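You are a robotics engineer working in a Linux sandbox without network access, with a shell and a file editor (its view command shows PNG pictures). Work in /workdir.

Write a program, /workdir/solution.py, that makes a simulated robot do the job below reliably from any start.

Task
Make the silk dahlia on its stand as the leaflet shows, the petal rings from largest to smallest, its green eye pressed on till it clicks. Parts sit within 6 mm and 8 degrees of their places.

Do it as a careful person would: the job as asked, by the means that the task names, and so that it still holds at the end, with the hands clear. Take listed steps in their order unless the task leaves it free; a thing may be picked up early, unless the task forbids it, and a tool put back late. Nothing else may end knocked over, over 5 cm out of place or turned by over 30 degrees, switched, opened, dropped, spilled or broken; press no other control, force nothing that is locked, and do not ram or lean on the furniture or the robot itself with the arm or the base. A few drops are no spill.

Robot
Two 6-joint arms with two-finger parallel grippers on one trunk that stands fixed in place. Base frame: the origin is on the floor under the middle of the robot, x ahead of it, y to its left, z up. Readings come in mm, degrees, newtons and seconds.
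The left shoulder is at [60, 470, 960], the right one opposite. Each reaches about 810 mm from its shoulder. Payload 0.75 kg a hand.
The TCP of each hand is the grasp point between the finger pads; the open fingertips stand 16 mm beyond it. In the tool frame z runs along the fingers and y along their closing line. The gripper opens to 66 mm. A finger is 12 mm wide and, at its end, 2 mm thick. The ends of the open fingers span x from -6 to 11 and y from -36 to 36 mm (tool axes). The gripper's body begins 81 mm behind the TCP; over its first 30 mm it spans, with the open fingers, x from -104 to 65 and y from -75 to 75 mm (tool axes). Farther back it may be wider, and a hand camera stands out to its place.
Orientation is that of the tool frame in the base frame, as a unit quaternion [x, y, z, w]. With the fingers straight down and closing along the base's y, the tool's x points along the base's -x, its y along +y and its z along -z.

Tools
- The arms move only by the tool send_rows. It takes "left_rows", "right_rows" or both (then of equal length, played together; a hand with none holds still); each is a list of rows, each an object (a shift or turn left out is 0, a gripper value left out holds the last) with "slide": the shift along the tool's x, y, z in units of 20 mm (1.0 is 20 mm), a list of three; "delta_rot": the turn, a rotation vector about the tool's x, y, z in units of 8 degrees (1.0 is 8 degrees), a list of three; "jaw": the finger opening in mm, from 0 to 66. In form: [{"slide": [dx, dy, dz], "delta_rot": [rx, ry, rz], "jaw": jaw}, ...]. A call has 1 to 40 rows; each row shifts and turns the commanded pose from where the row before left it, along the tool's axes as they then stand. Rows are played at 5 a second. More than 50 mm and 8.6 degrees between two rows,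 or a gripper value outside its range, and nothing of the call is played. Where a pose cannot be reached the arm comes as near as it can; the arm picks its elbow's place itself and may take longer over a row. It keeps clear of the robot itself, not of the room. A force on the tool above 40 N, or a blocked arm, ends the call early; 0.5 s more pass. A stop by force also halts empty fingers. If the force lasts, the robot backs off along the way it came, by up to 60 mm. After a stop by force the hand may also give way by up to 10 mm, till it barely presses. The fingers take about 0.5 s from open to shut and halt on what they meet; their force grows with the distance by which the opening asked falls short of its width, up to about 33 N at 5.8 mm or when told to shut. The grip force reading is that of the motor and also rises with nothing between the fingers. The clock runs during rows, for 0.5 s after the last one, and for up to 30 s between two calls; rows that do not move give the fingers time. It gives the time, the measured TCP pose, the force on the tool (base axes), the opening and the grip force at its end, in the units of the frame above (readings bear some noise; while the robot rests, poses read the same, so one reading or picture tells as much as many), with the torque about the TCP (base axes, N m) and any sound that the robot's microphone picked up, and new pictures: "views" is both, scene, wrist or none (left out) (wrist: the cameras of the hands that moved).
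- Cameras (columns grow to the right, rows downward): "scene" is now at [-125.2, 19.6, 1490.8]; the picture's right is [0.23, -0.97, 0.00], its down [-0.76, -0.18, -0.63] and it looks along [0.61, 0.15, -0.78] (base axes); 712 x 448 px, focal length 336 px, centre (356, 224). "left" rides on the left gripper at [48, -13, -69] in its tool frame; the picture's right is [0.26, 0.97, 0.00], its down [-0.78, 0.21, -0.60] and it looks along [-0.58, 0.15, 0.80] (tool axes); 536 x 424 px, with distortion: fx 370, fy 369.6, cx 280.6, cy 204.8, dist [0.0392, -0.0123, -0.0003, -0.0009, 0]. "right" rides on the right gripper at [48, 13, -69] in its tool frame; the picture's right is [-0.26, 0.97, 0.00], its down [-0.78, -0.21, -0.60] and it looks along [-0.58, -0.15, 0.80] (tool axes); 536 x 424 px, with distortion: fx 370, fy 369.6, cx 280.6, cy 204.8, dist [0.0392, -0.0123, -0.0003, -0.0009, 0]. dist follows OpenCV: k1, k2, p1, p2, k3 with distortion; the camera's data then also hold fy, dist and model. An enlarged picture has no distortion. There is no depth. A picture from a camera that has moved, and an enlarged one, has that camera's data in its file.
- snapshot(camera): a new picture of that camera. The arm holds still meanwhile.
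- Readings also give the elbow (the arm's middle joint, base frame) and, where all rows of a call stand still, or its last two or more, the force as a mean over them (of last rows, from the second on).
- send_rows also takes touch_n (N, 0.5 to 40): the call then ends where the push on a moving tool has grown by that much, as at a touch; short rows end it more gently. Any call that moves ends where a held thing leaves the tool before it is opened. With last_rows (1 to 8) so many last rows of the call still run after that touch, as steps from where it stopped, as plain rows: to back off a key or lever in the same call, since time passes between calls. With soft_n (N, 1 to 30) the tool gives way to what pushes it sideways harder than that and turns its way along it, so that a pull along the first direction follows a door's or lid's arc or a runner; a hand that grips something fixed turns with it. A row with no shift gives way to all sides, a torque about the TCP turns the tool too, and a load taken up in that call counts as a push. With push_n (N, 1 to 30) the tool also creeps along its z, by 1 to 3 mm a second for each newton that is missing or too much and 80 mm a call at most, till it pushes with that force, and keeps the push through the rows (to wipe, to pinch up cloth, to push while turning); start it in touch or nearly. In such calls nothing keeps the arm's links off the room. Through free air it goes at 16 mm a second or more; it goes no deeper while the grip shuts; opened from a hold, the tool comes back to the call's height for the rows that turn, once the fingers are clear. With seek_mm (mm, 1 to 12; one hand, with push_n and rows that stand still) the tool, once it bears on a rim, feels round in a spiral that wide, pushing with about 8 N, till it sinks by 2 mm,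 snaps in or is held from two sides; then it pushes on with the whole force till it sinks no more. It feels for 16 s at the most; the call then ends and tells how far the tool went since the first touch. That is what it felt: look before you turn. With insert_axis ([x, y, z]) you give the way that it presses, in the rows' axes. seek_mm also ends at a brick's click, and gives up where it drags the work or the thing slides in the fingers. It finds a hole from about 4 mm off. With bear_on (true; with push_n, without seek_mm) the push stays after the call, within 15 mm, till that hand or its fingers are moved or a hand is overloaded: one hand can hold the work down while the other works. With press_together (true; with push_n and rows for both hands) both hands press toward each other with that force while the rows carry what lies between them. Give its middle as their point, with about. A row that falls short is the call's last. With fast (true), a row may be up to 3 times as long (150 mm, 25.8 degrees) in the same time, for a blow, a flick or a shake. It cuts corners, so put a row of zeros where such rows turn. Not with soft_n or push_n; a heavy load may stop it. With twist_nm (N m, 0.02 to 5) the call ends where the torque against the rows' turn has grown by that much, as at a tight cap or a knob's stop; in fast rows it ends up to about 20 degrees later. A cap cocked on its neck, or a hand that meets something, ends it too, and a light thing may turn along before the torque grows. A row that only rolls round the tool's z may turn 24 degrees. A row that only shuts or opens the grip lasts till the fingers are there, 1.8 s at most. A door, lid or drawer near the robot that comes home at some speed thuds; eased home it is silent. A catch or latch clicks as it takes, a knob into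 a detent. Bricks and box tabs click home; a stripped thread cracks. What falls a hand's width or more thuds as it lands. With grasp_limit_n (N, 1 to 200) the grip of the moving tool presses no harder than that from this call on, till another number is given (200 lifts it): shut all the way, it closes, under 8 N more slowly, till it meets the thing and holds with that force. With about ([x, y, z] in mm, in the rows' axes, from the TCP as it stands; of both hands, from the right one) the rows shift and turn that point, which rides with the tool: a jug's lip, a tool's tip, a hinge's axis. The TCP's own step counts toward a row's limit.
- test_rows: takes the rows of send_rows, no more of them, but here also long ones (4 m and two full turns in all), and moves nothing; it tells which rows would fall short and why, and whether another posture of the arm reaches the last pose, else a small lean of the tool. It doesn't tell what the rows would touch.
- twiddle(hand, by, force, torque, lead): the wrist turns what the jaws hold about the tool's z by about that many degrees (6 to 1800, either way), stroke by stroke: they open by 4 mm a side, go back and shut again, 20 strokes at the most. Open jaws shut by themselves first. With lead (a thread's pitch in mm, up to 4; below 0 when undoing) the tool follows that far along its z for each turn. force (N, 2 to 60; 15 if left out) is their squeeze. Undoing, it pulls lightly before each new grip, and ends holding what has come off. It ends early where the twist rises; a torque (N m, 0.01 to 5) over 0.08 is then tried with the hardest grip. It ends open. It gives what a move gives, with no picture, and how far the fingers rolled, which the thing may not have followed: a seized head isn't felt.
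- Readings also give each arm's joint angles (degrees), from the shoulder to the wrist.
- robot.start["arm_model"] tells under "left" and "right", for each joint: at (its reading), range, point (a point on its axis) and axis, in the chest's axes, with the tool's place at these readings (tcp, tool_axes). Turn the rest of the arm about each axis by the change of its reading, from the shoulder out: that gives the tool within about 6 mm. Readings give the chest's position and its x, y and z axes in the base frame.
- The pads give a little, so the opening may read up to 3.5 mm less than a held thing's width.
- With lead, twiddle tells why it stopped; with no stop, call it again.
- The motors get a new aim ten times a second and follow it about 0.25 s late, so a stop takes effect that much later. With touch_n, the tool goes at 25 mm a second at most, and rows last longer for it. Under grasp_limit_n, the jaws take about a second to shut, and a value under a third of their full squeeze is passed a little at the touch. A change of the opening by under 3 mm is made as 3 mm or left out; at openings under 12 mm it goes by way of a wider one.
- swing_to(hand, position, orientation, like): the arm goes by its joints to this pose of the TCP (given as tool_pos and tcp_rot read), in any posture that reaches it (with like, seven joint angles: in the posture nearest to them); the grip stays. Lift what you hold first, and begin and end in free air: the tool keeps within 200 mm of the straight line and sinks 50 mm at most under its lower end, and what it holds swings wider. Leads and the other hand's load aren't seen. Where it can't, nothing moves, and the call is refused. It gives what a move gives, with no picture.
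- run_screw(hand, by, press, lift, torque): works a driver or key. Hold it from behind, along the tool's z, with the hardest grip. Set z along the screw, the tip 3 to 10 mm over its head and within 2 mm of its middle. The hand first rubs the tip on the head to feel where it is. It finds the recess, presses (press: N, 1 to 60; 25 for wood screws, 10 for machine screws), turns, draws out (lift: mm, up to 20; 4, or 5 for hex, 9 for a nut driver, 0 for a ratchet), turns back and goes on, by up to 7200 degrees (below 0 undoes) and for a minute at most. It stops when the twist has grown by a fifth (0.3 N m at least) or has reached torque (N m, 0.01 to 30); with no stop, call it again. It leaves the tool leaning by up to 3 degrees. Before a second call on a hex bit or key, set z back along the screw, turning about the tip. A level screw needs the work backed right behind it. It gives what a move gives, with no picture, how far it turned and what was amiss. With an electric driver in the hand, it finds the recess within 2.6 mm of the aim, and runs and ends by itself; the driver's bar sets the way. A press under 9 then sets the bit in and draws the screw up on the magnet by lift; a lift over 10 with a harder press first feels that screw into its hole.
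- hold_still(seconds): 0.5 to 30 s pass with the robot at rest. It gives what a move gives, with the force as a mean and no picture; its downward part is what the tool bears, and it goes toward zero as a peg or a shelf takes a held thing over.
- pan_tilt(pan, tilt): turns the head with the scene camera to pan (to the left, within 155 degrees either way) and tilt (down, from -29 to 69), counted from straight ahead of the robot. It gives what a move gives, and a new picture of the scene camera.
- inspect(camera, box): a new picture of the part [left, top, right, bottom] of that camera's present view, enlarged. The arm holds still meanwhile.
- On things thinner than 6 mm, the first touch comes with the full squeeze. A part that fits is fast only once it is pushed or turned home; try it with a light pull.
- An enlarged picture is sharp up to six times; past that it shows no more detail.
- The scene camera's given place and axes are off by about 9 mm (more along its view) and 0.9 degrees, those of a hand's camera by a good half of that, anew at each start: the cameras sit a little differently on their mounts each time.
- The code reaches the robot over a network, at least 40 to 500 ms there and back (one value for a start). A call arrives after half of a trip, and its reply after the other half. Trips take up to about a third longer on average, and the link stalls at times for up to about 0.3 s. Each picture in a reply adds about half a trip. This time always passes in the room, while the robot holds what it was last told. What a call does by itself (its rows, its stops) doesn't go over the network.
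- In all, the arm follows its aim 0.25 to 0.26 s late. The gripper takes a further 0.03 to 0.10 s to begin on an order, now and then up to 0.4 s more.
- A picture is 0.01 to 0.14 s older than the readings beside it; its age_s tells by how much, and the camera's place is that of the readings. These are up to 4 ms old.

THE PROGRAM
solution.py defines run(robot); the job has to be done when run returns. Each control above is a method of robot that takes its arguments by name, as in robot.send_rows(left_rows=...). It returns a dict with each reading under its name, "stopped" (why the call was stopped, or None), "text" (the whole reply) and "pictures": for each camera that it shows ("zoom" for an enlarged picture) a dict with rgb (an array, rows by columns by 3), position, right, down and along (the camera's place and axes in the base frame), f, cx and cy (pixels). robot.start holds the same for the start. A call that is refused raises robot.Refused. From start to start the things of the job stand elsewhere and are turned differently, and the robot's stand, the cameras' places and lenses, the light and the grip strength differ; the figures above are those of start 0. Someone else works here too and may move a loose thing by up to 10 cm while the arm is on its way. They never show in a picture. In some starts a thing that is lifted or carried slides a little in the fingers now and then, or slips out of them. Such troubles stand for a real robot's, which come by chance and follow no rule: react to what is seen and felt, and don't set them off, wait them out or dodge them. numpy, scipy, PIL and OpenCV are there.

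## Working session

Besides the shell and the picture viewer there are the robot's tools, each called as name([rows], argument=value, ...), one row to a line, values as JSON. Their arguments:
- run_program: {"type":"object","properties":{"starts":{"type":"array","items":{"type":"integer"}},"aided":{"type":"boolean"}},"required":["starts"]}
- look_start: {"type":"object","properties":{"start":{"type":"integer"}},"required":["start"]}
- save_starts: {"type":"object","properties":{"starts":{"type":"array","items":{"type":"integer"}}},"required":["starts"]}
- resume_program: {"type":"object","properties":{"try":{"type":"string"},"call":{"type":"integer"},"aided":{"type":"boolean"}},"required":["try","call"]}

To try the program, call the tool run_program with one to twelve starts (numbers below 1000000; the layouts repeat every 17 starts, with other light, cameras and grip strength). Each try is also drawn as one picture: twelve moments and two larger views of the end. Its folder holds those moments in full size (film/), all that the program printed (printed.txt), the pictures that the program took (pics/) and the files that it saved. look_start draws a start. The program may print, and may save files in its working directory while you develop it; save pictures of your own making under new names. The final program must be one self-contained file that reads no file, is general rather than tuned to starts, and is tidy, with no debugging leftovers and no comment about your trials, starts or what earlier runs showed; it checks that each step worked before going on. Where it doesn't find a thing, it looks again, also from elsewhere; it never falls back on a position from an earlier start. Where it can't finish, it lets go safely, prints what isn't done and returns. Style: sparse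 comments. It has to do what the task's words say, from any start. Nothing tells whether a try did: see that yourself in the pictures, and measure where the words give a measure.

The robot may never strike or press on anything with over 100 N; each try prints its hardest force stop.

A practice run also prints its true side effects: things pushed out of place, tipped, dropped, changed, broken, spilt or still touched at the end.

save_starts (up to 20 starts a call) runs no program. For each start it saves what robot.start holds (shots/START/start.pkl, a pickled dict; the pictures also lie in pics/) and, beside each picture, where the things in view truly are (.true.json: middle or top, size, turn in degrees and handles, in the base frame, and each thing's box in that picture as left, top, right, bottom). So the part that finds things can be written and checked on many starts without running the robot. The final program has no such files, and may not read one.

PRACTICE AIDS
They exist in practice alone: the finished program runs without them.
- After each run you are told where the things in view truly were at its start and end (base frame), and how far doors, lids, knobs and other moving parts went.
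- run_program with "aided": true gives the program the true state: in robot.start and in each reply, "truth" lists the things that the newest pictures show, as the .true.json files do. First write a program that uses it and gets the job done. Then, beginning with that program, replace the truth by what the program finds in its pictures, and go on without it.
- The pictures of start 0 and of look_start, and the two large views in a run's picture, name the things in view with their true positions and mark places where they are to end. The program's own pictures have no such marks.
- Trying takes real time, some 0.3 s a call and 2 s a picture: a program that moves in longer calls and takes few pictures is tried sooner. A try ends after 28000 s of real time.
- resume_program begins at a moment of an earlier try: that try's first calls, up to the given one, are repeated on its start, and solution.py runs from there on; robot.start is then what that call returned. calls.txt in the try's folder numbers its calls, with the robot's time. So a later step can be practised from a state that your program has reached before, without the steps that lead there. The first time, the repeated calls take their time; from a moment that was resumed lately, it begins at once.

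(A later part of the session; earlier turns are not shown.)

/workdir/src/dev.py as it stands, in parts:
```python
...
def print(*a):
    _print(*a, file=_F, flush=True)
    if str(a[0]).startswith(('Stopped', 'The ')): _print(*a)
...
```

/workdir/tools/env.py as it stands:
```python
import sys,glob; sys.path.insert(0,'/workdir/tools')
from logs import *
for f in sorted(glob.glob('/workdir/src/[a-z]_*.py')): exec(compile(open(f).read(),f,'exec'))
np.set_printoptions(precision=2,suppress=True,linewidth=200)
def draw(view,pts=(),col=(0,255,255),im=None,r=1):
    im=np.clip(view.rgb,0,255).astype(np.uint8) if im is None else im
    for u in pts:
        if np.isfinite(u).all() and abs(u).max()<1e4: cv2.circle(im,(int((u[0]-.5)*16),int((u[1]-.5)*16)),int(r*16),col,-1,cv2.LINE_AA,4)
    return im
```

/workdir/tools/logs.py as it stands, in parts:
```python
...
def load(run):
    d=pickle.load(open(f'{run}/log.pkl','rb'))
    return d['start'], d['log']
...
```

```bash
cd /workdir && cat tools/t.sh tools/p.sh; tools/t.sh 040 2>&1 | cut -c1-170 | head -150
```

```text
#!/bin/bash
# t.sh RUNPREFIX: only the unusual lines
for d in /workdir/runs/$1*; do echo "#### $d"; grep -E "^==|TROUBLE|MISS|STOP|HEARD|SURVEY|sight|set down|pressed|END|in hand.*(moved ([2-9]|[1-9][0-9])|turned ([6-9]|[1-9][0-9])|mark 0\.[0-3])|NOTE" $d/notes.txt | awk '/^==/{h=$0;next}{if(h){print h;h=""};print}' | cut -c1-${2:-130}; done
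#!/bin/bash
# p.sh start [from-pattern]: printed text of the last run of a start
f=$(ls -d /workdir/runs/*_start$1 | tail -1)/notes.txt
if [ -n "$2" ]; then sed -n "/$2/,\$p" $f; else cat $f; fi
#### /workdir/runs/040_start18
== align []
  [97]    sight stand's hole [399.95 -18.82 780.03] share 0.65
  [99]    sight stand's hole [400.51 -18.3  780.21] share 0.74
  [103]    sight stand's hole [402.44 -29.87 779.18] share 0.75
  [105]    sight stand's hole [402.55 -30.03 778.48] share 0.70
  [115] SURVEY stem [ 601.8  -430.93  926.  ] [ 573.2  -420.39  926.  ]
  [115] SURVEY first leaf collar [ 555.63 -309.08  766.  ] [ 528.33 -292.5   766.  ]
  [115] SURVEY second leaf collar [ 624.86 -309.08  766.  ] [ 594.63 -292.5   766.  ]
  [115] SURVEY calyx [ 483.52 -268.46  760.  ] [ 459.02 -253.76  760.  ]
  [115] SURVEY 124 mm ring [583.68 319.66 757.  ] [556.47 324.6  757.  ]
  [115] SURVEY 82 mm ring [586.35 170.07 757.  ] [558.89 176.94 757.  ]
  [115] SURVEY 48 mm ring [ 442.67 -466.68  757.  ] [ 419.39 -450.18  757.  ]
  [115] SURVEY stamen crown [ 551.   -453.88  757.  ] [ 523.61 -433.34  757.  ]
  [115] SURVEY eye [ 614.59 -493.01  762.  ] [ 585.24 -471.49  762.  ]
== set_stem []
  [119]    sight stem's tip [ 576.4  -422.99  920.73] share 0.45
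  [119] TROUBLE the stem's tip is not where it was expected
  [139]    sight stem's knob [ 568.31 -416.42  805.91] share 0.79
  [140]    sight stem's tip [ 574.72 -421.64  926.66] share 0.40
  [140] TROUBLE the stem's tip is not where it was expected
  [161]    sight stem's tip [ 575.8  -422.46  923.47] share 0.52
  [161] TROUBLE the stem's tip is not where it was expected
  [182]    sight stem's tip [ 575.66 -422.55  923.34] share 0.43
  [182] TROUBLE the stem's tip is not where it was expected
  [203]    sight stem's tip [ 574.4  -420.98  927.9 ] share 0.48
  [203] TROUBLE the stem's tip is not where it was expected
  [224]    sight stem's tip [ 575.69 -422.03  923.83] share 0.53
  [224] TROUBLE the stem's tip is not where it was expected
END calls 228 cpu 36
#### /workdir/runs/040_start20
== align []
  [97]    sight stand's hole [501.04  20.85 774.44] share 0.70
  [99]    sight stand's hole [501.2   21.22 774.58] share 0.66
  [103]    sight stand's hole [504.4    8.61 780.73] share 0.71
  [105]    sight stand's hole [504.41   8.52 779.97] share 0.72
== set_stem []
  [141] TROUBLE the stem's foot is not to be seen
  [157] SURVEY stem None None
  [158]    sight stem's tip [ 245.35 -469.86 1094.44] share 0.78
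  [160]    sight stem's tip [492.57  16.48 980.16] share 0.79
  [165] TROUBLE the stem's foot is not to be seen
  [181] SURVEY stem None None
  [182]    sight stem's tip [ 246.1  -469.37 1097.18] share 0.77
  [184]    sight stem's tip [496.58  18.81 980.35] share 0.77
  [187]    sight stand's hole [496.4   14.06 780.04] share 0.69
  [189] TROUBLE the stem's foot is not to be seen
  [205] SURVEY stem None None
  [211]    sight stand's hole [496.42  14.75 780.29] share 0.79
  [213] TROUBLE the stem's foot is not to be seen
  [229] SURVEY stem None None
  [232]    sight stem's tip [496.35  12.77 978.05] share 0.77
  [235]    sight stand's hole [496.63  14.15 779.95] share 0.75
  [237] TROUBLE the stem's foot is not to be seen
  [253] SURVEY stem None None
  [256]    sight stem's tip [494.32  18.57 980.28] share 0.80
  [259]    sight stand's hole [496.5   14.89 780.53] share 0.78
  [261] TROUBLE the stem's foot is not to be seen
  [262] set down stem [ 521.5  -524.5   756.78] tilt 84
END calls 278 cpu 38
#### /workdir/runs/040_start22
== align []
  [97]    sight stand's hole [407.69 -30.29 782.16] share 0.69
  [99]    sight stand's hole [407.75 -30.04 782.2 ] share 0.68
  [103]    sight stand's hole [414.03 -43.19 776.02] share 0.74
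  [105]    sight stand's hole [414.51 -43.88 776.75] share 0.75
== set_stem []
  [138]    sight stand's hole [402.82 -34.85 779.33] share 0.79
== put_on ['eye']
  [676] in hand [ 6.87  1.01 11.71] moved 2.0 turned 0.4 lean 33.4 side 0.0 seen 33.4 0.9 mark 0.69 15.0
  [701] HEARD snap
  [701] pressed [ -0.19   0.36 -11.65] [-2.2 -2.3 10.6]
END calls 710 cpu 62
#### /workdir/runs/040_start23
== align []
  [95]    sight stand's hole [441.49 -33.11 779.63] share 0.72
  [97]    sight stand's hole [441.52 -32.36 779.17] share 0.72
  [101]    sight stand's hole [438.7  -33.95 775.37] share 0.65
  [103]    sight stand's hole [439.02 -34.86 775.29] share 0.60
  [111] SURVEY stem [ 557.5  -377.54  926.  ] [ 548.46 -354.2   926.  ]
  [111] SURVEY first leaf collar [ 513.72 -258.38  766.  ] [ 588.79 -196.95  766.  ]
  [111] SURVEY second leaf collar [ 596.59 -219.38  766.  ] [ 506.89 -236.93  766.  ]
  [111] SURVEY 48 mm ring [ 632.85 -333.76  757.  ] [ 624.12 -308.53  757.  ]
  [111] SURVEY stamen crown [ 588.18 -415.74  757.  ] [ 579.38 -390.3   757.  ]
== set_stem []
  [135]    sight stand's hole [438.25 -36.65 778.03] share 0.71
  [167]    sight stem's tip [439.55 -34.31 923.28] share 0.76
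== put_on ['48 mm ring']
  [579] in hand [-1.17 -1.42 20.53] moved 2.3 turned 3.1 lean 50.2 side 3.5 seen 50.3 4.1 mark 0.94 45.1
== put_on ['stamen crown']
  [621] in hand [ 3.39 -0.51 18.81] moved 2.3 turned 0.5 lean 23.3 side 0.5 seen 19.5 0.5 mark 0.82 27.8
== put_on ['eye']
  [698] HEARD snap
  [698] pressed [ 0.15  0.74 -9.66] [ 1.7  4.9 12.3]
  [702] HEARD thud
  [705]    sight stem's tip [442.66 -31.82 923.11] share 0.00
  [705] TROUBLE the stem's tip is not where it was expected
  [723]    sight stem's tip [442.66 -31.82 923.11] share 0.00
  [723] TROUBLE the stem's tip is not where it was expected
  [742]    sight stem's tip [442.66 -31.82 923.11] share 0.00
  [742] TROUBLE the stem's tip is not where it was expected
  [761]    sight stem's tip [442.66 -31.82 923.11] share 0.00
  [761] TROUBLE the stem's tip is not where it was expected
  [780]    sight stem's tip [442.66 -31.82 923.11] share 0.00
  [780] TROUBLE the stem's tip is not where it was expected
  [799]    sight stem's tip [442.66 -31.82 923.11] share 0.00
  [799] TROUBLE the stem's tip is not where it was expected
END calls 804 cpu 74
#### /workdir/runs/040_start25
== calibrate ['left']
  [44] TROUBLE the 110 mm ring did not serve to calibrate the left arm
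== align []
  [143]    sight stand's hole [459.76 -59.99 780.  ] share 0.69
  [145]    sight stand's hole [459.48 -59.88 779.72] share 0.71
  [149]    sight stand's hole [466.53 -50.18 775.79] share 0.75
  [151]    sight stand's hole [466.83 -50.69 775.78] share 0.70
== set_stem []
  [182]    sight stand's hole [469.12 -53.11 780.1 ] share 0.75
== put_on ['62 mm ring']
  [580] in hand [-1.86  2.57 23.92] moved 3.3 turned 4.1 lean 38.5 side -4.0 seen 37.9 -6.0 mark 1.00 58.6
== put_on ['stamen crown']
  [673] in hand [ 1.93  0.74 19.71] moved 3.2 turned 1.3 lean 48.6 side -1.5 seen 48.9 -2.0 mark 0.91 27.8
== put_on ['eye']
  [737] HEARD snap
  [737] pressed [ -0.61  -0.23 -11.64] [ 1.9  1.1 10.3]
END calls 746 cpu 69
#### /workdir/runs/040_start30
== align []
  [95]    sight stand's hole [374.07  19.19 778.32] share 0.78
  [97]    sight stand's hole [374.43  19.84 777.99] share 0.68
  [101]    sight stand's hole [382.37  19.48 779.16] share 0.68
  [103]    sight stand's hole [382.95  19.01 778.76] share 0.68
== set_stem []
  [114]    sight stem's knob [ 503.21 -302.4   820.93] share 0.50
  [114] TROUBLE the stem's knob is not where it was expected
  [132]    sight stem's knob [ 535.09 -332.24  779.85] share 0.48
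  [132] TROUBLE the stem's knob is not where it was expected
  [150]    sight stem's knob [ 502.91 -301.52  827.96] share 0.50
  [150] TROUBLE the stem's knob is not where it was expected
  [168]    sight stem's knob [ 503.04 -301.93  822.06] share 0.50
  [168] TROUBLE the stem's knob is not where it was expected
  [186]    sight stem's knob [ 528.99 -326.54  804.91] share 0.00
  [186] TROUBLE the stem's knob is not where it was expected
  [204]    sight stem's knob [ 503.42 -302.65  820.21] share 0.38
  [204] TROUBLE the stem's knob is not where it was expected
END calls 208 cpu 32
```

```bash
cd /workdir && cat src/d_find.py
```

```text
RAYS = 192
STEM_LENGTH, KNOB, TIP_HEIGHT = 178.0, 122.0, 143.5  # the knob counts down from the tip, the tip up from the stand
STEM_TIP = ((1, 0), (2.46, 3.5), (2.46, 8))
EYE_PROFILE = ((3, 0.3), (6.2, 1.4), (8, 3.7), (8, 13.4), (7.4, 14))


def edge_field(view, scale):
    """Edge directions as doubled angles, with strong edges counting no more than clear ones."""
    small = cv2.resize(view.rgb, None, fx=scale, fy=scale, interpolation=cv2.INTER_AREA)
    small = cv2.GaussianBlur(np.log(small + 25), (0, 0), 0.6)
    gx, gy = (cv2.Sobel(small, cv2.CV_32F, *d) / 8 for d in ((1, 0), (0, 1)))
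    field = np.dstack([(gx * gx - gy * gy).sum(2), (2 * gx * gy).sum(2)])
    return field / (norm(field)[..., None] + 0.03 ** 2)


def candidates(view, guess, axes, shape, detail, spread, sizes=(0.92, 1, 1.08), count=5):
    """Places and axes near the guess at which a shape fits the edges best; detail is in mm."""
    scale = min(1.0, 1 / view.scale(guess) / detail)
    field = edge_field(view, scale)
    middle = view.project(guess)
    best, which, tried = np.full(field.shape[:2], -9, np.float32), np.zeros(field.shape[:2], int), []
    for axis in axes:
        pixels, normals = line_outline(view, shape(view, guess, axis))
        doubled = np.stack([normals[:, 0] ** 2 - normals[:, 1] ** 2, 2 * normals[:, 0] * normals[:, 1]], 1)
        for size in sizes:
            cells = np.round((pixels - middle)[:, ::-1] * scale * size).astype(int)
            half = np.abs(cells).max()
            kernel = np.zeros((2 * half + 1, 2 * half + 1, 2), np.float32)
            np.add.at(kernel, tuple(cells.T + half), doubled / len(cells))
            score = sum(cv2.filter2D(field[..., k], -1, kernel[..., k], borderType=cv2.BORDER_CONSTANT) for k in (0, 1))
            which[score > best] = len(tried)
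            best = np.maximum(best, score)
            tried.append((axis, size))
    rows, columns = np.nonzero((best == ndimage.maximum_filter(best, 7)) & (best > 0.12))
    pixels = (np.stack([columns, rows], 1) + 0.5) / scale
    near = np.nonzero(norm(pixels - middle) < spread * view.scale(guess))[0]
    found = []
    for i in near[np.argsort(-best[rows[near], columns[near]])][:count]:
        axis, size = tried[which[rows[i], columns[i]]]
        found.append((view.eye + view.ray(pixels[i]) * view.depth(guess) / size, axis))
    return found


def axes_round(axis, most):
    """Directions that cover a cone about the axis."""
    u, v = cross_axes(axis)
    found = [axis]
    for tilt in np.arange(14, most + 1, 14):
        for a in np.linspace(0, 2 * np.pi, int(tilt / 2.4), endpoint=False):
            found.append(turn((u * np.cos(a) + v * np.sin(a)) * tilt) @ axis)
    return found


def circle_poses(view, pixels, radius):
    """The two (centre, axis) of a circle of this radius that is seen through these pixels."""
    ahead = unit(view.ray(pixels.mean(0)))
    frame = np.array([*cross_axes(ahead), ahead])
    local = view.ray(pixels) @ frame.T
    x, y = (local[:, :2] / local[:, 2:]).T
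    a, b, c, d, e = np.linalg.lstsq(np.stack([x * x, 2 * x * y, y * y, 2 * x, 2 * y], 1), np.ones(len(x)), rcond=None)[0]
    (low, mid, high), vectors = np.linalg.eigh([[a, b, d], [b, c, e], [d, e, -1]])
    if not low < 0 < mid:
        return []
    along, aside = vectors[:, 0] * np.sign(vectors[2, 0]) @ frame, vectors[:, 2] @ frame
    s, c = np.sqrt((high - mid) / (high - low)), np.sqrt((mid - low) / (high - low))
    return [(view.eye + radius * (k * low * s * aside + high * c * along) / np.sqrt(-low * high), -k * s * aside - c * along)
            for k in (-1, 1)]


def first_edges(view, centre, axis, start, end):
    """Going from one radius of a plain face to another, the radius at which its colour first changes, all round."""
    radii = np.linspace(start, end, int(abs(end - start) * view.scale(centre) * 2) + 8)
    strip = view.colours(view.project(centre + circle(0, axis, 1, RAYS)[:, None] * radii[:, None]))
    slope = norm(np.gradient(ndimage.gaussian_filter(strip, (1.5, 1.5, 0), mode=("wrap", "nearest", "nearest")), axis=1))
    most, grain = slope.max(1, keepdims=True), np.median(slope[:, :len(radii) // 4])
    ridge = (slope == ndimage.maximum_filter1d(slope, 9, 1)) & (slope > np.clip(3 * grain + 0.12, 0.03 * most, 0.7 * most))
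    peak = ridge[:, 1:-1].argmax(1) + 1
    a, b, c = (slope[np.arange(RAYS), peak + k] for k in (-1, 0, 1))
    found = start + (peak + 0.5 * (a - c) / np.minimum(a - 2 * b + c, -1e-9)) * (radii[1] - start)
    return np.where(ridge[:, 1:-1].any(1), found, 0)


def rounded(radii, width):
    """The radii of the ellipse that most of these lie on."""
    a = np.arange(RAYS) * 2 * np.pi / RAYS
    waves = np.stack([np.ones(RAYS), np.cos(a), np.sin(a), np.cos(2 * a), np.sin(2 * a)], 1)
    picks = (np.arange(RAYS)[:, None, None] + np.arange(5) * np.array([[RAYS // 5], [RAYS // 8]])).reshape(-1, 5) % RAYS
    fits = np.linalg.solve(waves[picks], radii[picks][..., None])[..., 0] @ waves.T
    fit = fits[np.argmax(np.sum((radii > 0) / (1 + ((fits - radii) / width) ** 2), 1))]
    for _ in range(4):
        weight = 1 / (1 + ((fit - radii) / width) ** 2)
        fit = waves @ np.linalg.lstsq(waves * weight[:, None], radii * weight, rcond=None)[0]
    return fit


def fit_bore(view, centre, axis, bore, face):
    """Both poses of a bore's rim in a flat, plain face, and a mark up to 1."""
    for _ in range(3):
        pixel = 1 / view.scale(centre)
        found = first_edges(view, centre, axis, bore + 1.6, bore - 1.3)
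        radii = rounded(found, 0.7 * pixel)
        rim = view.project(centre + circle(0, axis, 1, RAYS) * radii[:, None])
        poses = circle_poses(view, rim, bore) if np.abs(radii - bore).max() < 1.6 else []
        if not poses:
            return [(centre, axis)] * 2, 0.0
        poses.sort(key=lambda pose: -pose[1] @ axis)
        centre, axis = poses[0]
    outer = first_edges(view, centre, axis, (bore + face) / 2, face + 1.2)
    return poses, np.mean(np.abs(found - radii) < pixel) * min(1, 0.4 + np.mean(np.abs(outer - face) < 0.3 + pixel))


def find_bore(view, guess, axis, bore, face, spread, tilt):
    def shape(view, top, axis):
        return np.vstack([circle_lines(top, axis, radius, 96) for radius in (bore, face)])

    best = [(guess, axis)] * 2, 0.0
    for centre, start in candidates(view, guess, axes_round(axis, tilt), shape, bore / 5, spread):
        poses, mark = fit_bore(view, centre, start, bore, face)
        if mark > best[1] and 0.8 < view.depth(poses[0][0]) / view.depth(guess) < 1.25:
            best = sorted(poses, key=lambda pose: -pose[1] @ axis), mark
        if best[1] > 0.85:
            break
    return best


def find_shape(view, guess, axes, shape, detail, spread, fits=None, tilt=3, count=8):
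    """The best fit of a shape near the guess, as (top, axis, share); `fits` can turn a fit down."""
    best = guess, axes[0], 0.0
    for top, axis in candidates(view, guess, axes, shape, detail, spread, (0.96, 1, 1.04), count):
        reach = max(4, int(1.5 * detail * view.scale(guess)))
        found = fit_shape([view], shape, top, axis, (reach, max(2, reach // 2), 2), (0.02 * view.depth(guess), tilt))
        if found[2] > best[2] and (fits is None or fits(view, *found[:2])):
            best = found
        if best[2] > 0.85:
            break
    return best


def tip_lines(view, top, axis):
    return np.vstack([circle_lines(top, axis, 1, 48), turned_lines(view, top, axis, STEM_TIP, 0.35, True)])


def knob_lines(view, top, axis):
    return circle_lines(top, axis, 6.4)


def hole_lines(view, top, axis):
    return np.vstack([circle_lines(top, axis, 4.5), circle_lines(top - 2 * axis, axis, 3.0, 32)])


def rim_lines(view, top, axis):
    return circle_lines(top, axis, 50, 96)


def eye_lines(view, middle, axis):
    return turned_lines(view, middle + 7 * axis, axis, EYE_PROFILE, 1)


def find_eye(view, middle, axes, spread, tilt):
    """Fit the eye's outline to the patch of its own hue."""
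    hue, saturation, _ = cv2.split(cv2.cvtColor(view.rgb / 255, cv2.COLOR_RGB2HSV))
    rows, columns = np.indices(hue.shape)
    near = norm(np.dstack([columns, rows]) - view.project(middle)) < (spread + 4) * view.scale(middle)
    lime = near & (np.abs(hue - 74) < 17) & (saturation > 0.4)
    if not lime.any():
        return middle, axes[0], 0.0
    patch = copy.copy(view)
    likeness = np.clip(1.6 - np.abs(hue - np.median(hue[lime])) / 11, 0, 1) * np.clip((saturation - 0.15) / 0.2, 0, 1)
    patch.rgb = np.dstack([120 * cv2.GaussianBlur(likeness, (0, 0), 1)] * 3)
    best = middle, axes[0], 0.0
    for axis in axes:
        found = find_shape(patch, middle, [axis], eye_lines, 0.8, spread, tilt=tilt, count=2)
        if found[2] > best[2] + 0.03:
            best = found
    return best


def is_green(view, top, axis, radius=0.6):
    red, green, blue = np.median(view.colours(view.project(circle(top, axis, radius, 16))), 0)
    return green > 0.97 * red and 0.36 * green < blue < 0.9 * green


FEATURES = {"stem's tip": (tip_lines, 0.14, 6, is_green),
            "stem's knob": (knob_lines, 0.8, 8, lambda *fit: is_green(*fit, 5)),
            "stand's hole": (hole_lines, 0.6, 6, None)}


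def greenness(colours):
    red, green, blue = np.moveaxis(colours, -1, 0)
    return (green - np.maximum(red, blue)) / (red + green + blue + 10)


def find_rod(view, guess):
    """A point in the upright plane through the camera and the stem, and that plane's normal."""
    side, offsets = unit(np.cross(UP, guess - view.eye)), np.arange(-18, 18, 0.1)
    green = greenness(view.colours(view.project(guess + side * offsets[:, None] + UP * np.arange(-5, 6)[:, None, None])).mean(0))
    rod = offsets[green > 0.7 * np.median(green) + 0.3 * green.max()]
    if not 3.5 < np.ptp(rod) < 8:
        raise Trouble("the stem's foot is not to be seen")
    return guess + side * rod.mean(), side


def find_leaves(view, top, axis):
    """The direction of a collar's leaves."""
    ways = circle(0, axis, 1, 72)
    green = greenness(view.colours(view.project(top - axis * 14 + ways[:, None] * np.arange(22, 50, 3)[:, None]))) > 0.02
    return ways[np.argmax(ndimage.gaussian_filter1d(green.mean(1).reshape(2, -1).sum(0), 3, mode="wrap"))]


def likely_axis(seen, sight, before, noise, square):
    """A tilt hardly shows from straight ahead: weigh what is seen against what was known. Pads hold a cylinder square."""
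    lean, side = np.radians(np.meshgrid(lean_of(before) + np.arange(-60, 60.1, 0.5), np.arange(-40, 40.1, 0.5)))
    axes = np.stack([np.sin(lean) * np.cos(side), np.sin(side), -np.cos(lean) * np.cos(side)], -1).reshape(-1, 3)
    flat = across(np.vstack([seen, axes]), sight)
    squash = (flat[:, :, None] * flat[:, None]).reshape(-1, 9) / 2
    cost = (norm(squash[1:] - squash[0]) / noise) ** 2 + 3 * np.log1p((angle(axes, before) / 2.5) ** 2)
    return axes[np.argmin(cost + 4 * square * np.log1p((axes[:, 1] / 0.025) ** 2))]


def crossing(rays):
    """The point nearest to rays given as (start, direction), and its greatest distance from one."""
    blocks = [np.eye(3) - np.outer(unit(way), unit(way)) for _, way in rays]
    point = np.linalg.solve(sum(blocks), sum(block @ start for block, (start, _) in zip(blocks, rays)))
    return point, max(norm(block @ (point - start)) for block, (start, _) in zip(blocks, rays))
```

```bash
cd /workdir && cat tools/show.py tools/tr.py; tools/p.sh 23 "'eye'" | head -40; sed -n 690,712p runs/040_start23/calls.txt | cut -c1-220
```

```text
import sys
exec(open('/workdir/tools/env.py').read())
s,L=load(sys.argv[1] if '/' in sys.argv[1] else last(sys.argv[1]))
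a,b=int(sys.argv[2]),int(sys.argv[3]); cols=int(sys.argv[4]) if len(sys.argv)>4 else 4
ims=[];lab=[]
for e in L:
    if a<=e['n']<=b and e['r']['pictures']:
        ims.append(pic(e)['rgb']); lab.append(f"{e['n']} {e['tag'] or ''}")
sheet(ims,cols,1400//cols,labels=lab)
# tr.py RUN from to name [hand]: truth of a thing with the hand's readings
import sys; sys.path.insert(0,'/workdir/tools')
from logs import *
s,L=load(sys.argv[1]); a,b=int(sys.argv[2]),int(sys.argv[3]); name=sys.argv[4]; size=int(sys.argv[5]) if len(sys.argv)>5 else None
for e in L[a-1:b]:
    r=e['r']; h='left' if 'left_rows' in e['args'] else 'right'
    T=[(t['centre'],t.get('tilt')) for t in r.get('truth',[]) if name in t['name'] and (size is None or t['size'][0]==size)]
    if e['call']=='send_rows': print(e['n'],h[0],r[h+'_tool_pos'],'w',r[h+'_gripper_width'],r[h+'_grasp_force'],r[h+'_contact_force'],r.get('heard') or '',*[str(t).replace('.0','') for t in T])
    else: print(e['n'],e['call'],*[str(t).replace('.0','') for t in T])
== put_on ['eye']
  [656]    view [ 8.45 -1.18  0.63] tilt 0 0 mark 1.00
  [659]    view [ 8.79 -1.11  0.75] tilt 0 0 mark 1.00
  [668] at [-0.55  0.67  1.63] up -1.7 [-2.2 -1.3  2.1] True tilt 0 lean 33
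  [670] in hand [ 6.81 -0.62  8.82] moved 1.0 turned 0.2 lean 33.3 side 0.0 seen 33.8 -2.6 mark 0.72 15.0
  [672] in hand [ 6.55 -0.7   9.43] moved 0.7 turned 0.0 lean 33.3 side 0.0 seen 34.0 -3.0 mark 0.73 15.0
  [674] in hand [ 6.49 -0.77  9.6 ] moved 0.2 turned 0.0 lean 33.3 side 0.0 seen 33.8 -3.2 mark 0.65 15.0
  [680] in hand [ 6.47 -0.76  9.61] moved 0.0 turned 0.0 lean 33.3 side 0.0 seen 33.4 -3.0 mark 0.67 15.0
  [685] hover [-0.04 -0.11  2.34]
  [698] HEARD snap
  [698] pressed [ 0.15  0.74 -9.66] [ 1.7  4.9 12.3]
  [702] HEARD thud
  [703] top eye dz 0.0 miss 0.0 share 0.00
  [705]    sight stem's tip [442.66 -31.82 923.11] share 0.00
  [705] TROUBLE the stem's tip is not where it was expected
  [723]    sight stem's tip [442.66 -31.82 923.11] share 0.00
  [723] TROUBLE the stem's tip is not where it was expected
  [742]    sight stem's tip [442.66 -31.82 923.11] share 0.00
  [742] TROUBLE the stem's tip is not where it was expected
  [761]    sight stem's tip [442.66 -31.82 923.11] share 0.00
  [761] TROUBLE the stem's tip is not where it was expected
  [780]    sight stem's tip [442.66 -31.82 923.11] share 0.00
  [780] TROUBLE the stem's tip is not where it was expected
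  [799]    sight stem's tip [442.66 -31.82 923.11] share 0.00
  [799] TROUBLE the stem's tip is not where it was expected
Stopped, as the stem's tip is not where it was expected. Not in place: eye.
END calls 804 cpu 74
690 1081.8 s send_rows
691 1082.8 s send_rows
692 1083.9 s send_rows
693 1084.9 s send_rows
694 1085.9 s send_rows
695 1086.9 s send_rows
696 1087.9 s send_rows
697 1088.9 s send_rows
698 1089.9 s send_rows
699 1091.1 s send_rows
700 1092.8 s send_rows
701 1094.6 s send_rows
702 1096.6 s send_rows
703 1096.7 s inspect
704 1099.1 s send_rows
705 1099.3 s inspect
706 1100.4 s send_rows
707 1101.4 s send_rows
708 1103.2 s send_rows
709 1104.3 s send_rows
710 1105.3 s send_rows
711 1107.2 s send_rows
712 1108.4 s send_rows
```

```bash
cd /workdir && cat src/a_motion.py
```

```text
import copy

import cv2
import numpy as np
from scipy import ndimage
from scipy.optimize import least_squares, linear_sum_assignment
from scipy.spatial.transform import Rotation

UP = np.array([0.0, 0.0, 1.0])
HANDS = ("left", "right")


class Trouble(Exception):
    """A step did not work."""


def unit(v):
    v = np.asarray(v, float)
    return v / np.linalg.norm(v, axis=-1, keepdims=True)


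def norm(v):
    return np.linalg.norm(v, axis=-1)


def turn(vector):
    return Rotation.from_rotvec(vector, degrees=True).as_matrix()


def turn_of(matrix):
    return Rotation.from_matrix(matrix).as_rotvec(degrees=True)


def angle(a, b):
    return np.degrees(np.arccos(np.clip(np.sum(unit(a) * unit(b), -1), -1, 1)))


def turn_onto(a, b):
    axis = np.cross(a, b)
    return turn(unit(axis) * angle(a, b)) if norm(axis) > 1e-9 else np.eye(3)


def heading(degrees):
    a = np.radians(degrees)
    return np.stack([np.cos(a), np.sin(a), np.zeros_like(a)], -1)


def across(v, axis):
    return v - np.sum(v * axis, -1, keepdims=True) * axis


def cross_axes(axis):
    u = unit(np.cross(axis, [0, 1, 0] if abs(axis[1]) < 0.9 else [1, 0, 0]))
    return u, np.cross(axis, u)


def leaning(axis, toward, lean):
    """Tool axes with the fingers leaning off -axis and the hand camera on top."""
    toward = unit(across(toward, axis))
    c, s = np.cos(np.radians(lean)), np.sin(np.radians(lean))
    x, z = toward * c + axis * s, toward * s - axis * c
    return np.stack([x, np.cross(z, x), z], -1)


def leanings(axis, leans):
    """Tool axes for these leans toward all sides, and the lean of each."""
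    return np.array([leaning(axis, toward, lean) for lean in leans for toward in circle(0, axis, 1, 72)]), np.repeat(leans, 72)


def lean_of(axis):
    """The lean of the fingers against an axis that is given in the tool's frame."""
    return np.degrees(np.arctan2(axis[0], -axis[2]))


class Arm:
    """Kinematics, and moves that allow for the sag and friction of the joints."""

    LOW = np.array([-170, -100, 16, -168, -100, -170.0])
    HIGH = np.array([170, 67, 170, 168, 120, 170.0])

    def __init__(self, robot, hand):
        self.robot, self.hand = robot, hand
        model = robot.start["arm_model"][hand]
        points = np.array(model["point"]) + robot.start["chest position"]
        tcp = np.array(model["tcp"]) + robot.start["chest position"]
        self.shoulder = points[1]
        self.links = norm(np.diff([points[1], points[3], points[5], tcp], axis=0))
        self.crook = np.degrees(np.arctan2(60, 300))
        self.signs = np.array([-1, 1, 1, -1, 1, -1] if hand == "left" else [1] * 6)
        self.side = 1 if hand == "left" else -1
        self.zero, self.aim, self.bias, self.offset = np.zeros(6), np.zeros(6), np.zeros(3), np.zeros(3)
        self.read(robot.start)
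        self.fix, self.way, self.heard_click = np.zeros((6, 2)), np.zeros(6), False
        self.aim = self.q + self.slack(self.q)[0]
        self.doubt = np.tile(np.diag([0.3, 0.15]) ** 2, (6, 1, 1))

    def read(self, reply):
        name = self.hand + "_"
        self.reply = reply
        self.width = reply[name + "gripper_width"]
        self.force = np.array(reply[name + "contact_force"], float)
        self.motors = np.array(reply[name + "joint angles"])[[0, 1, 3, 4, 5, 6]] * self.signs
        self.told = np.array(reply[name + "tool_pos"], float), Rotation.from_quat(reply[name + "tcp_rot"]).as_matrix()
        self.locate(self.told[0] + self.bias, self.told[1])

    def locate(self, p, R):
        """The true pose from one that the motors give."""
        self.motors = self.ik(p + self.offset, R, self.motors)
        self.correct(self.zero)

    def correct(self, zero, shift=0.0):
        """Set the joints' offsets, and shift the whole arm."""
        self.aim, self.zero = self.aim + zero - self.zero, zero
        self.shoulder, self.offset = self.shoulder + shift, self.offset + shift
        self.q = self.motors + self.zero
        self.p, self.R = self.fk(self.q)

    def chain(self, q):
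        """Elbow, wrist, TCP and tool axes."""
        q = np.asarray(q, float)
        out = heading(q[..., 0])
        upper, fore = np.radians(q[..., 1:2] + self.crook), np.radians(q[..., 1:2] + q[..., 2:3])
        elbow = self.shoulder + self.links[0] * (out * np.sin(upper) + UP * np.cos(upper))
        wrist = elbow + self.links[1] * (out * np.sin(fore) + UP * np.cos(fore))
        R = self.forearm(q[..., 0], q[..., 1] + q[..., 2])
        R = R @ Rotation.from_euler("ZYZ", q[..., 3:], degrees=True).as_matrix()
        return elbow, wrist, wrist + self.links[2] * R[..., 2], R

    @staticmethod
    def forearm(waist, slope):
        return Rotation.from_euler("ZY", np.stack([waist, slope], -1), degrees=True).as_matrix()

    def fk(self, q):
        return self.chain(q)[2:]

    def ik(self, p, R, near=None):
        """Joint angles, elbow up; out of reach the elbow comes out straight."""
        a, b, c = self.links
        w = p - c * R[..., 2] - self.shoulder
        far = np.minimum(norm(w), a + b - 1e-6)
        waist = np.degrees(np.arctan2(w[..., 1], w[..., 0]))
        slope = np.degrees(np.arctan2(norm(w[..., :2]), w[..., 2]))
        upper = slope - np.degrees(np.arccos(np.clip((a * a + far * far - b * b) / (2 * a * far), -1, 1)))
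        fore = slope + np.degrees(np.arccos(np.clip((b * b + far * far - a * a) / (2 * b * far), -1, 1)))
        M = np.swapaxes(self.forearm(waist, fore), -1, -2) @ R
        wrist = np.degrees([np.arctan2(M[..., 1, 2], M[..., 0, 2]), np.arccos(np.clip(M[..., 2, 2], -1, 1)),
                            np.arctan2(M[..., 2, 1], -M[..., 2, 0])])
        q = np.stack([waist, upper - self.crook, fore - upper + self.crook, *wrist], -1)
        if near is None:
            return q
        both = np.array([q, q * [1, 1, 1, 1, -1, 1] + [0, 0, 0, 180, 0, 180]])
        both = near + (both - near + 180) % 360 - 180
        return both[np.argmin(norm(both - near))]

    def margin(self, q):
        return np.minimum(q - self.zero - self.LOW, self.HIGH - q + self.zero).min(-1)

    def slack(self, q):
        """Sag and half the friction band of each joint, in degrees of command."""
        load = norm((self.chain(q)[1] - self.shoulder)[:2]) / 420
        sag = np.array([0, -load, -0.5 * np.sin(np.radians(q[1] + q[2])), 0, -0.05, 0])
        band = np.array([0.12, 0.35 + 0.38 * load, 0.43, 0.2, 0.2, 0.22])
        return sag + self.fix[:, 0], np.maximum(band + self.fix[:, 1], 0.03)

    def send(self, aims, jaw=None, rest=1, **options):
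        rows = []
        p0, R0 = self.fk(self.aim - self.zero)
        for aim in aims:
            p1, R1 = self.fk(aim - self.zero)
            rows.append({"slide": (R0.T @ (p1 - p0) / 20).tolist(), "delta_rot": (turn_of(R0.T @ R1) / 8).tolist()})
            p0, R0, self.aim = p1, R1, np.array(aim)
        rows += [{} for _ in range(rest)]
        if jaw is not None:
            rows[0]["jaw"] = float(np.clip(jaw, 0, 66))
        for first in range(0, len(rows), 40):
            self.read(self.robot.send_rows(**{self.hand + "_rows": rows[first:first + 40]}, **options))
            self.heard_click |= any(word in str(self.reply.get("heard")) for word in ("snap", "click"))
            if self.reply["stopped"]:
                self.aim, self.way = self.q, np.zeros(6)
                self.doubt[:, 0, 0] += 1
                raise Trouble(self.reply["stopped"])

    def follow(self, path, jaw=None, **options):
        """Go through joint angles; each joint's command leads by its friction."""
        start, path = self.q, np.array(path)
        ways = np.diff(np.vstack([start, path]), axis=0)
        ways = np.clip(ways * len(path) / [0.03, 0.03, 0.04, 0.1, 0.1, 0.1], -1, 1)
        aims = []
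        for q, way in zip([start, *path], [ways[0], *ways]):
            sag, band = self.slack(q)
            aims.append(q + sag + band * way)
        steps = [self.aim]
        for aim in aims:
            (p0, R0), (p1, R1) = self.fk(steps[-1] - self.zero), self.fk(aim - self.zero)
            parts = int(max(norm(p1 - p0) / 45, norm(turn_of(R0.T @ R1)) / 8.2, np.abs(aim - steps[-1]).max() / 12)) + 1
            steps += list(np.linspace(steps[-1], aim, parts + 1)[1:])
        self.way = ways[-1]
        self.send(steps[1:], jaw, **options)
        self.learn(path[-1] - self.q, ways[-1], norm(path[-1] - start))

    def learn(self, short, way, travel):
        noise = np.array([0.1, 0.1, 0.18, 0.4, 0.3, 0.4]) ** 2
        for j in range(6):
            self.doubt[j] += np.diag([0.03 ** 2 + min(0.008 * travel, 0.3) ** 2, 0.01 ** 2])
            if abs(way[j]) == 1:
                h = np.array([1, way[j]])
                gain = self.doubt[j] @ h / (h @ self.doubt[j] @ h + noise[j])
                self.fix[j] += gain * np.clip(short[j], -2, 2)
                self.doubt[j] -= np.outer(gain, h @ self.doubt[j])

    def line(self, p, R, step):
        spin = turn_of(R @ self.R.T)
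        count = int(max(norm(p - self.p) / step, norm(spin) / 6)) + 1
        path = [self.q]
        for s in np.arange(1, count + 1) / count:
            path.append(self.ik(self.p + (p - self.p) * s, turn(spin * s) @ self.R, path[-1]))
        return np.array(path[1:])

    def move(self, p, R=None, step=20, **options):
        path = self.line(np.asarray(p, float), self.R if R is None else R, step)
        if self.margin(path).min() < min(self.margin(self.q), 0) - 3.5:
            raise Trouble("a pose is out of reach")
        self.follow(path, **options)

    def rise(self, height):
        """Go straight up, or up and inward where the arm is stretched."""
        self.move(self.p + UP * height - heading(self.q[0]) * height * (self.q[2] < 35), step=10)

    def creep(self, goal, point, way=-UP, within=0.4):
        """A short step of a point of the tool: onward with the arm, sideways with the wrist, whose friction is least."""
        miss = goal - self.at(point)
        p, R = self.fk(self.q + 0.01 * np.eye(6)[3:5])
        step = np.linalg.solve(np.vstack([(p + R @ point - self.at(point)) / 0.01, way]).T, miss)
        if norm(across(miss, way)) < within:
            step = np.array([0, 0, miss @ way])
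        p, R = self.fk(self.aim)
        aim = self.ik(p + way * max(step[2], 0), R, self.aim)
        aim[3:5] += 0.8 * step[:2]
        turning = np.where(np.abs(aim - self.aim) > 0.06, np.sign(aim - self.aim), self.way)
        aim[3:5] += 0.125 * (turning - self.way)[3:5] * step[:2].any()
        self.way = turning
        self.send(np.linspace(self.aim, aim, int(norm(miss) / 4) + 2)[1:])

    def lower(self, goal, point, heights, way=-UP, within=0.4):
        """Creep through these heights over the goal; False if something blocks the way."""
        for height in heights:
            self.creep(goal - way * height, point, way, within)
            if self.force[2] > 6.5:
                return False
        return True

    def hover(self, goal, point, height, within, way=-UP):
        for _ in range(8):
            if self.aside(goal, point, way) > within:
                self.creep(goal - way * height, point, way)

    def unload(self):
        """Take the push off the tool, so that it doesn't jump when it comes free."""
        if self.force[2] > 4:
            self.follow([self.q])

    def aside(self, goal, point, way=-UP):
        return norm(across(goal - self.at(point), way))

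    def at(self, point):
        return self.p + self.R @ point

    def arc(self, start, goal):
        (p0, R0), (p1, R1) = self.fk(start), self.fk(goal)
        count = int(max(norm(p1 - p0) / 35, np.abs(goal - start).max() / 7)) + 1
        return np.linspace(start, goal, count + 1)[1:]

    def swing(self, q):
        p, R = self.fk(q - self.zero)
        self.read(self.robot.swing_to(hand=self.hand, position=p.tolist(),
                                      orientation=Rotation.from_matrix(R).as_quat().tolist(),
                                      like=np.insert(q * self.signs, 2, 0).tolist()))
        self.aim = np.array(q, float)

    def grip(self, jaw, **options):
        self.send([], jaw, rest=2, **options)
```

```bash
cd /workdir && python3 tools/tr.py runs/040_start23 684 706 eye; python3 - <<'E'
import sys; sys.path.insert(0,'/workdir/tools')
from logs import *
s,L=load('runs/040_start23')
for e in L[695:703]:
    print(e['n'],e['call'],{k:(v if not k.endswith('rows') else (len(v),v[0].get('jaw'))) for k,v in e['args'].items()}, e['r']['text'][:300].replace('\n',' | ') if e['n'] in(701,702) else '')
E
python3 tools/show.py runs/040_start23 660 706
```

```text
684 r [433.9, -35.1, 945.4] w 15.0 31.2 [-0.2, 0.6, -1.1]  ([441, -38, 934], 2)
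685 r [434.9, -33.3, 945.7] w 15.0 30.6 [3.1, 5.6, -0.1]  ([442, -36, 934], 2)
686 r [435.0, -32.7, 944.8] w 15.0 31.1 [3.2, 6.6, 2.1]  ([442, -36, 933], 2)
687 r [434.9, -33.1, 943.2] w 15.0 30.0 [3.3, 6.8, 0.8]  ([442, -36, 932], 2)
688 r [435.1, -33.2, 941.0] w 15.0 31.2 [3.5, 6.3, 1.1]  ([442, -36, 929], 2)
689 r [436.0, -33.8, 938.9] w 15.0 30.4 [4.3, 8.1, 4.0]  ([443, -37, 928], 1)
690 r [435.7, -33.6, 938.7] w 15.0 31.2 [4.1, 6.9, 5.1]  ([443, -37, 927], 1)
691 r [435.7, -33.3, 938.4] w 15.0 31.2 [0.9, 0.9, 4.8]  ([443, -36, 927], 1)
692 r [435.6, -33.3, 938.4] w 15.0 30.7 [2.1, 2.0, 4.2]  ([443, -36, 927], 1)
693 r [435.2, -32.6, 938.1] w 15.0 30.5 [1.6, 3.9, 8.3]  ([442, -36, 927], 2)
694 r [435.5, -32.4, 938.1] w 15.0 31.2 [1.5, 1.4, 6.3]  ([442, -35, 927], 2)
695 r [436.2, -33.7, 936.6] w 15.0 31.0 [2.9, 5.9, 10.7]  ([443, -37, 925], 1)
696 r [434.7, -33.5, 936.3] w 15.0 31.2 [-1.5, -2.5, 11.4]  ([442, -37, 925], 2)
697 r [434.6, -33.5, 936.3] w 15.0 31.6 [-0.5, 0.4, 11.4]  ([442, -36, 925], 2)
698 r [435.0, -32.9, 933.6] w 15.0 30.7 [1.7, 4.9, 12.3] snap ([442, -36, 922], 2)
699 r [434.6, -34.1, 933.6] w 15.0 30.2 [3.0, 4.3, 2.8]  ([442, -37, 922], 2)
700 r [434.8, -34.2, 934.0] w 21.8 0.0 [-2.6, -3.4, 0.9]  ([439, -39, 922], 1)
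701 r [432.2, -37.6, 968.8] w 21.8 0.1 [-1.0, 0.2, -2.7]  ([437, -42, 957], 3)
702 r [382.5, -17.8, 995.2] w 59.9 0.1 [-2.8, -8.0, -0.7] thud ([637, -52, 777], 109)
703 inspect ([644, -45, 777], 108)
704 r [426.8, -34.5, 972.4] w 59.9 0.0 [-4.8, -7.8, -1.8]  ([650, -47, 773], 112)
705 inspect ([650, -47, 773], 112)
706 l [265.0, 463.2, 1093.2] w 59.5 0.0 [0.2, 0.0, -0.4]  ([650, -47, 773], 112)
696 send_rows {'right_rows': (2, None)} 
697 send_rows {'right_rows': (2, None)} 
698 send_rows {'right_rows': (2, None)} 
699 send_rows {'right_rows': (3, None)} 
700 send_rows {'right_rows': (2, 22.0)} 
701 send_rows {'right_rows': (6, None)} t: 1094.6 | left_tool_pos: [265.0, 463.2, 1093.2] | left_tcp_rot: [-0.014, 0.996, -0.021, 0.088] | left_contact_force: [0.4, 0.2, -0.8] | left_wrist_torque: [0.0, 0.02, 0.01] | left_gripper_width: 59.5 | left_grasp_force: 0.1 | left_joint angles: [-0.5, -35.5, 0.0, 115.8, 2.4, 89.7, 1.3] | left_elbow: [-65.9, 468.9
702 send_rows {'right_rows': (6, 60.0)} t: 1096.6 | left_tool_pos: [265.0, 463.2, 1093.2] | left_tcp_rot: [-0.014, 0.996, -0.021, 0.088] | left_contact_force: [0.2, -0.6, 0.1] | left_mean force: [0.25, 0.1, 0.24] | left_wrist_torque: [-0.01, -0.03, 0.01] | left_gripper_width: 59.5 | left_grasp_force: 0.0 | left_joint angles: [-0.5, -35.5, 0.0, 115.8, 2.4
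703 inspect {'camera': 'right', 'box': [232.14227097984426, 67.57231102911253, 321.4756043131776, 138.23897769577917]} 
```

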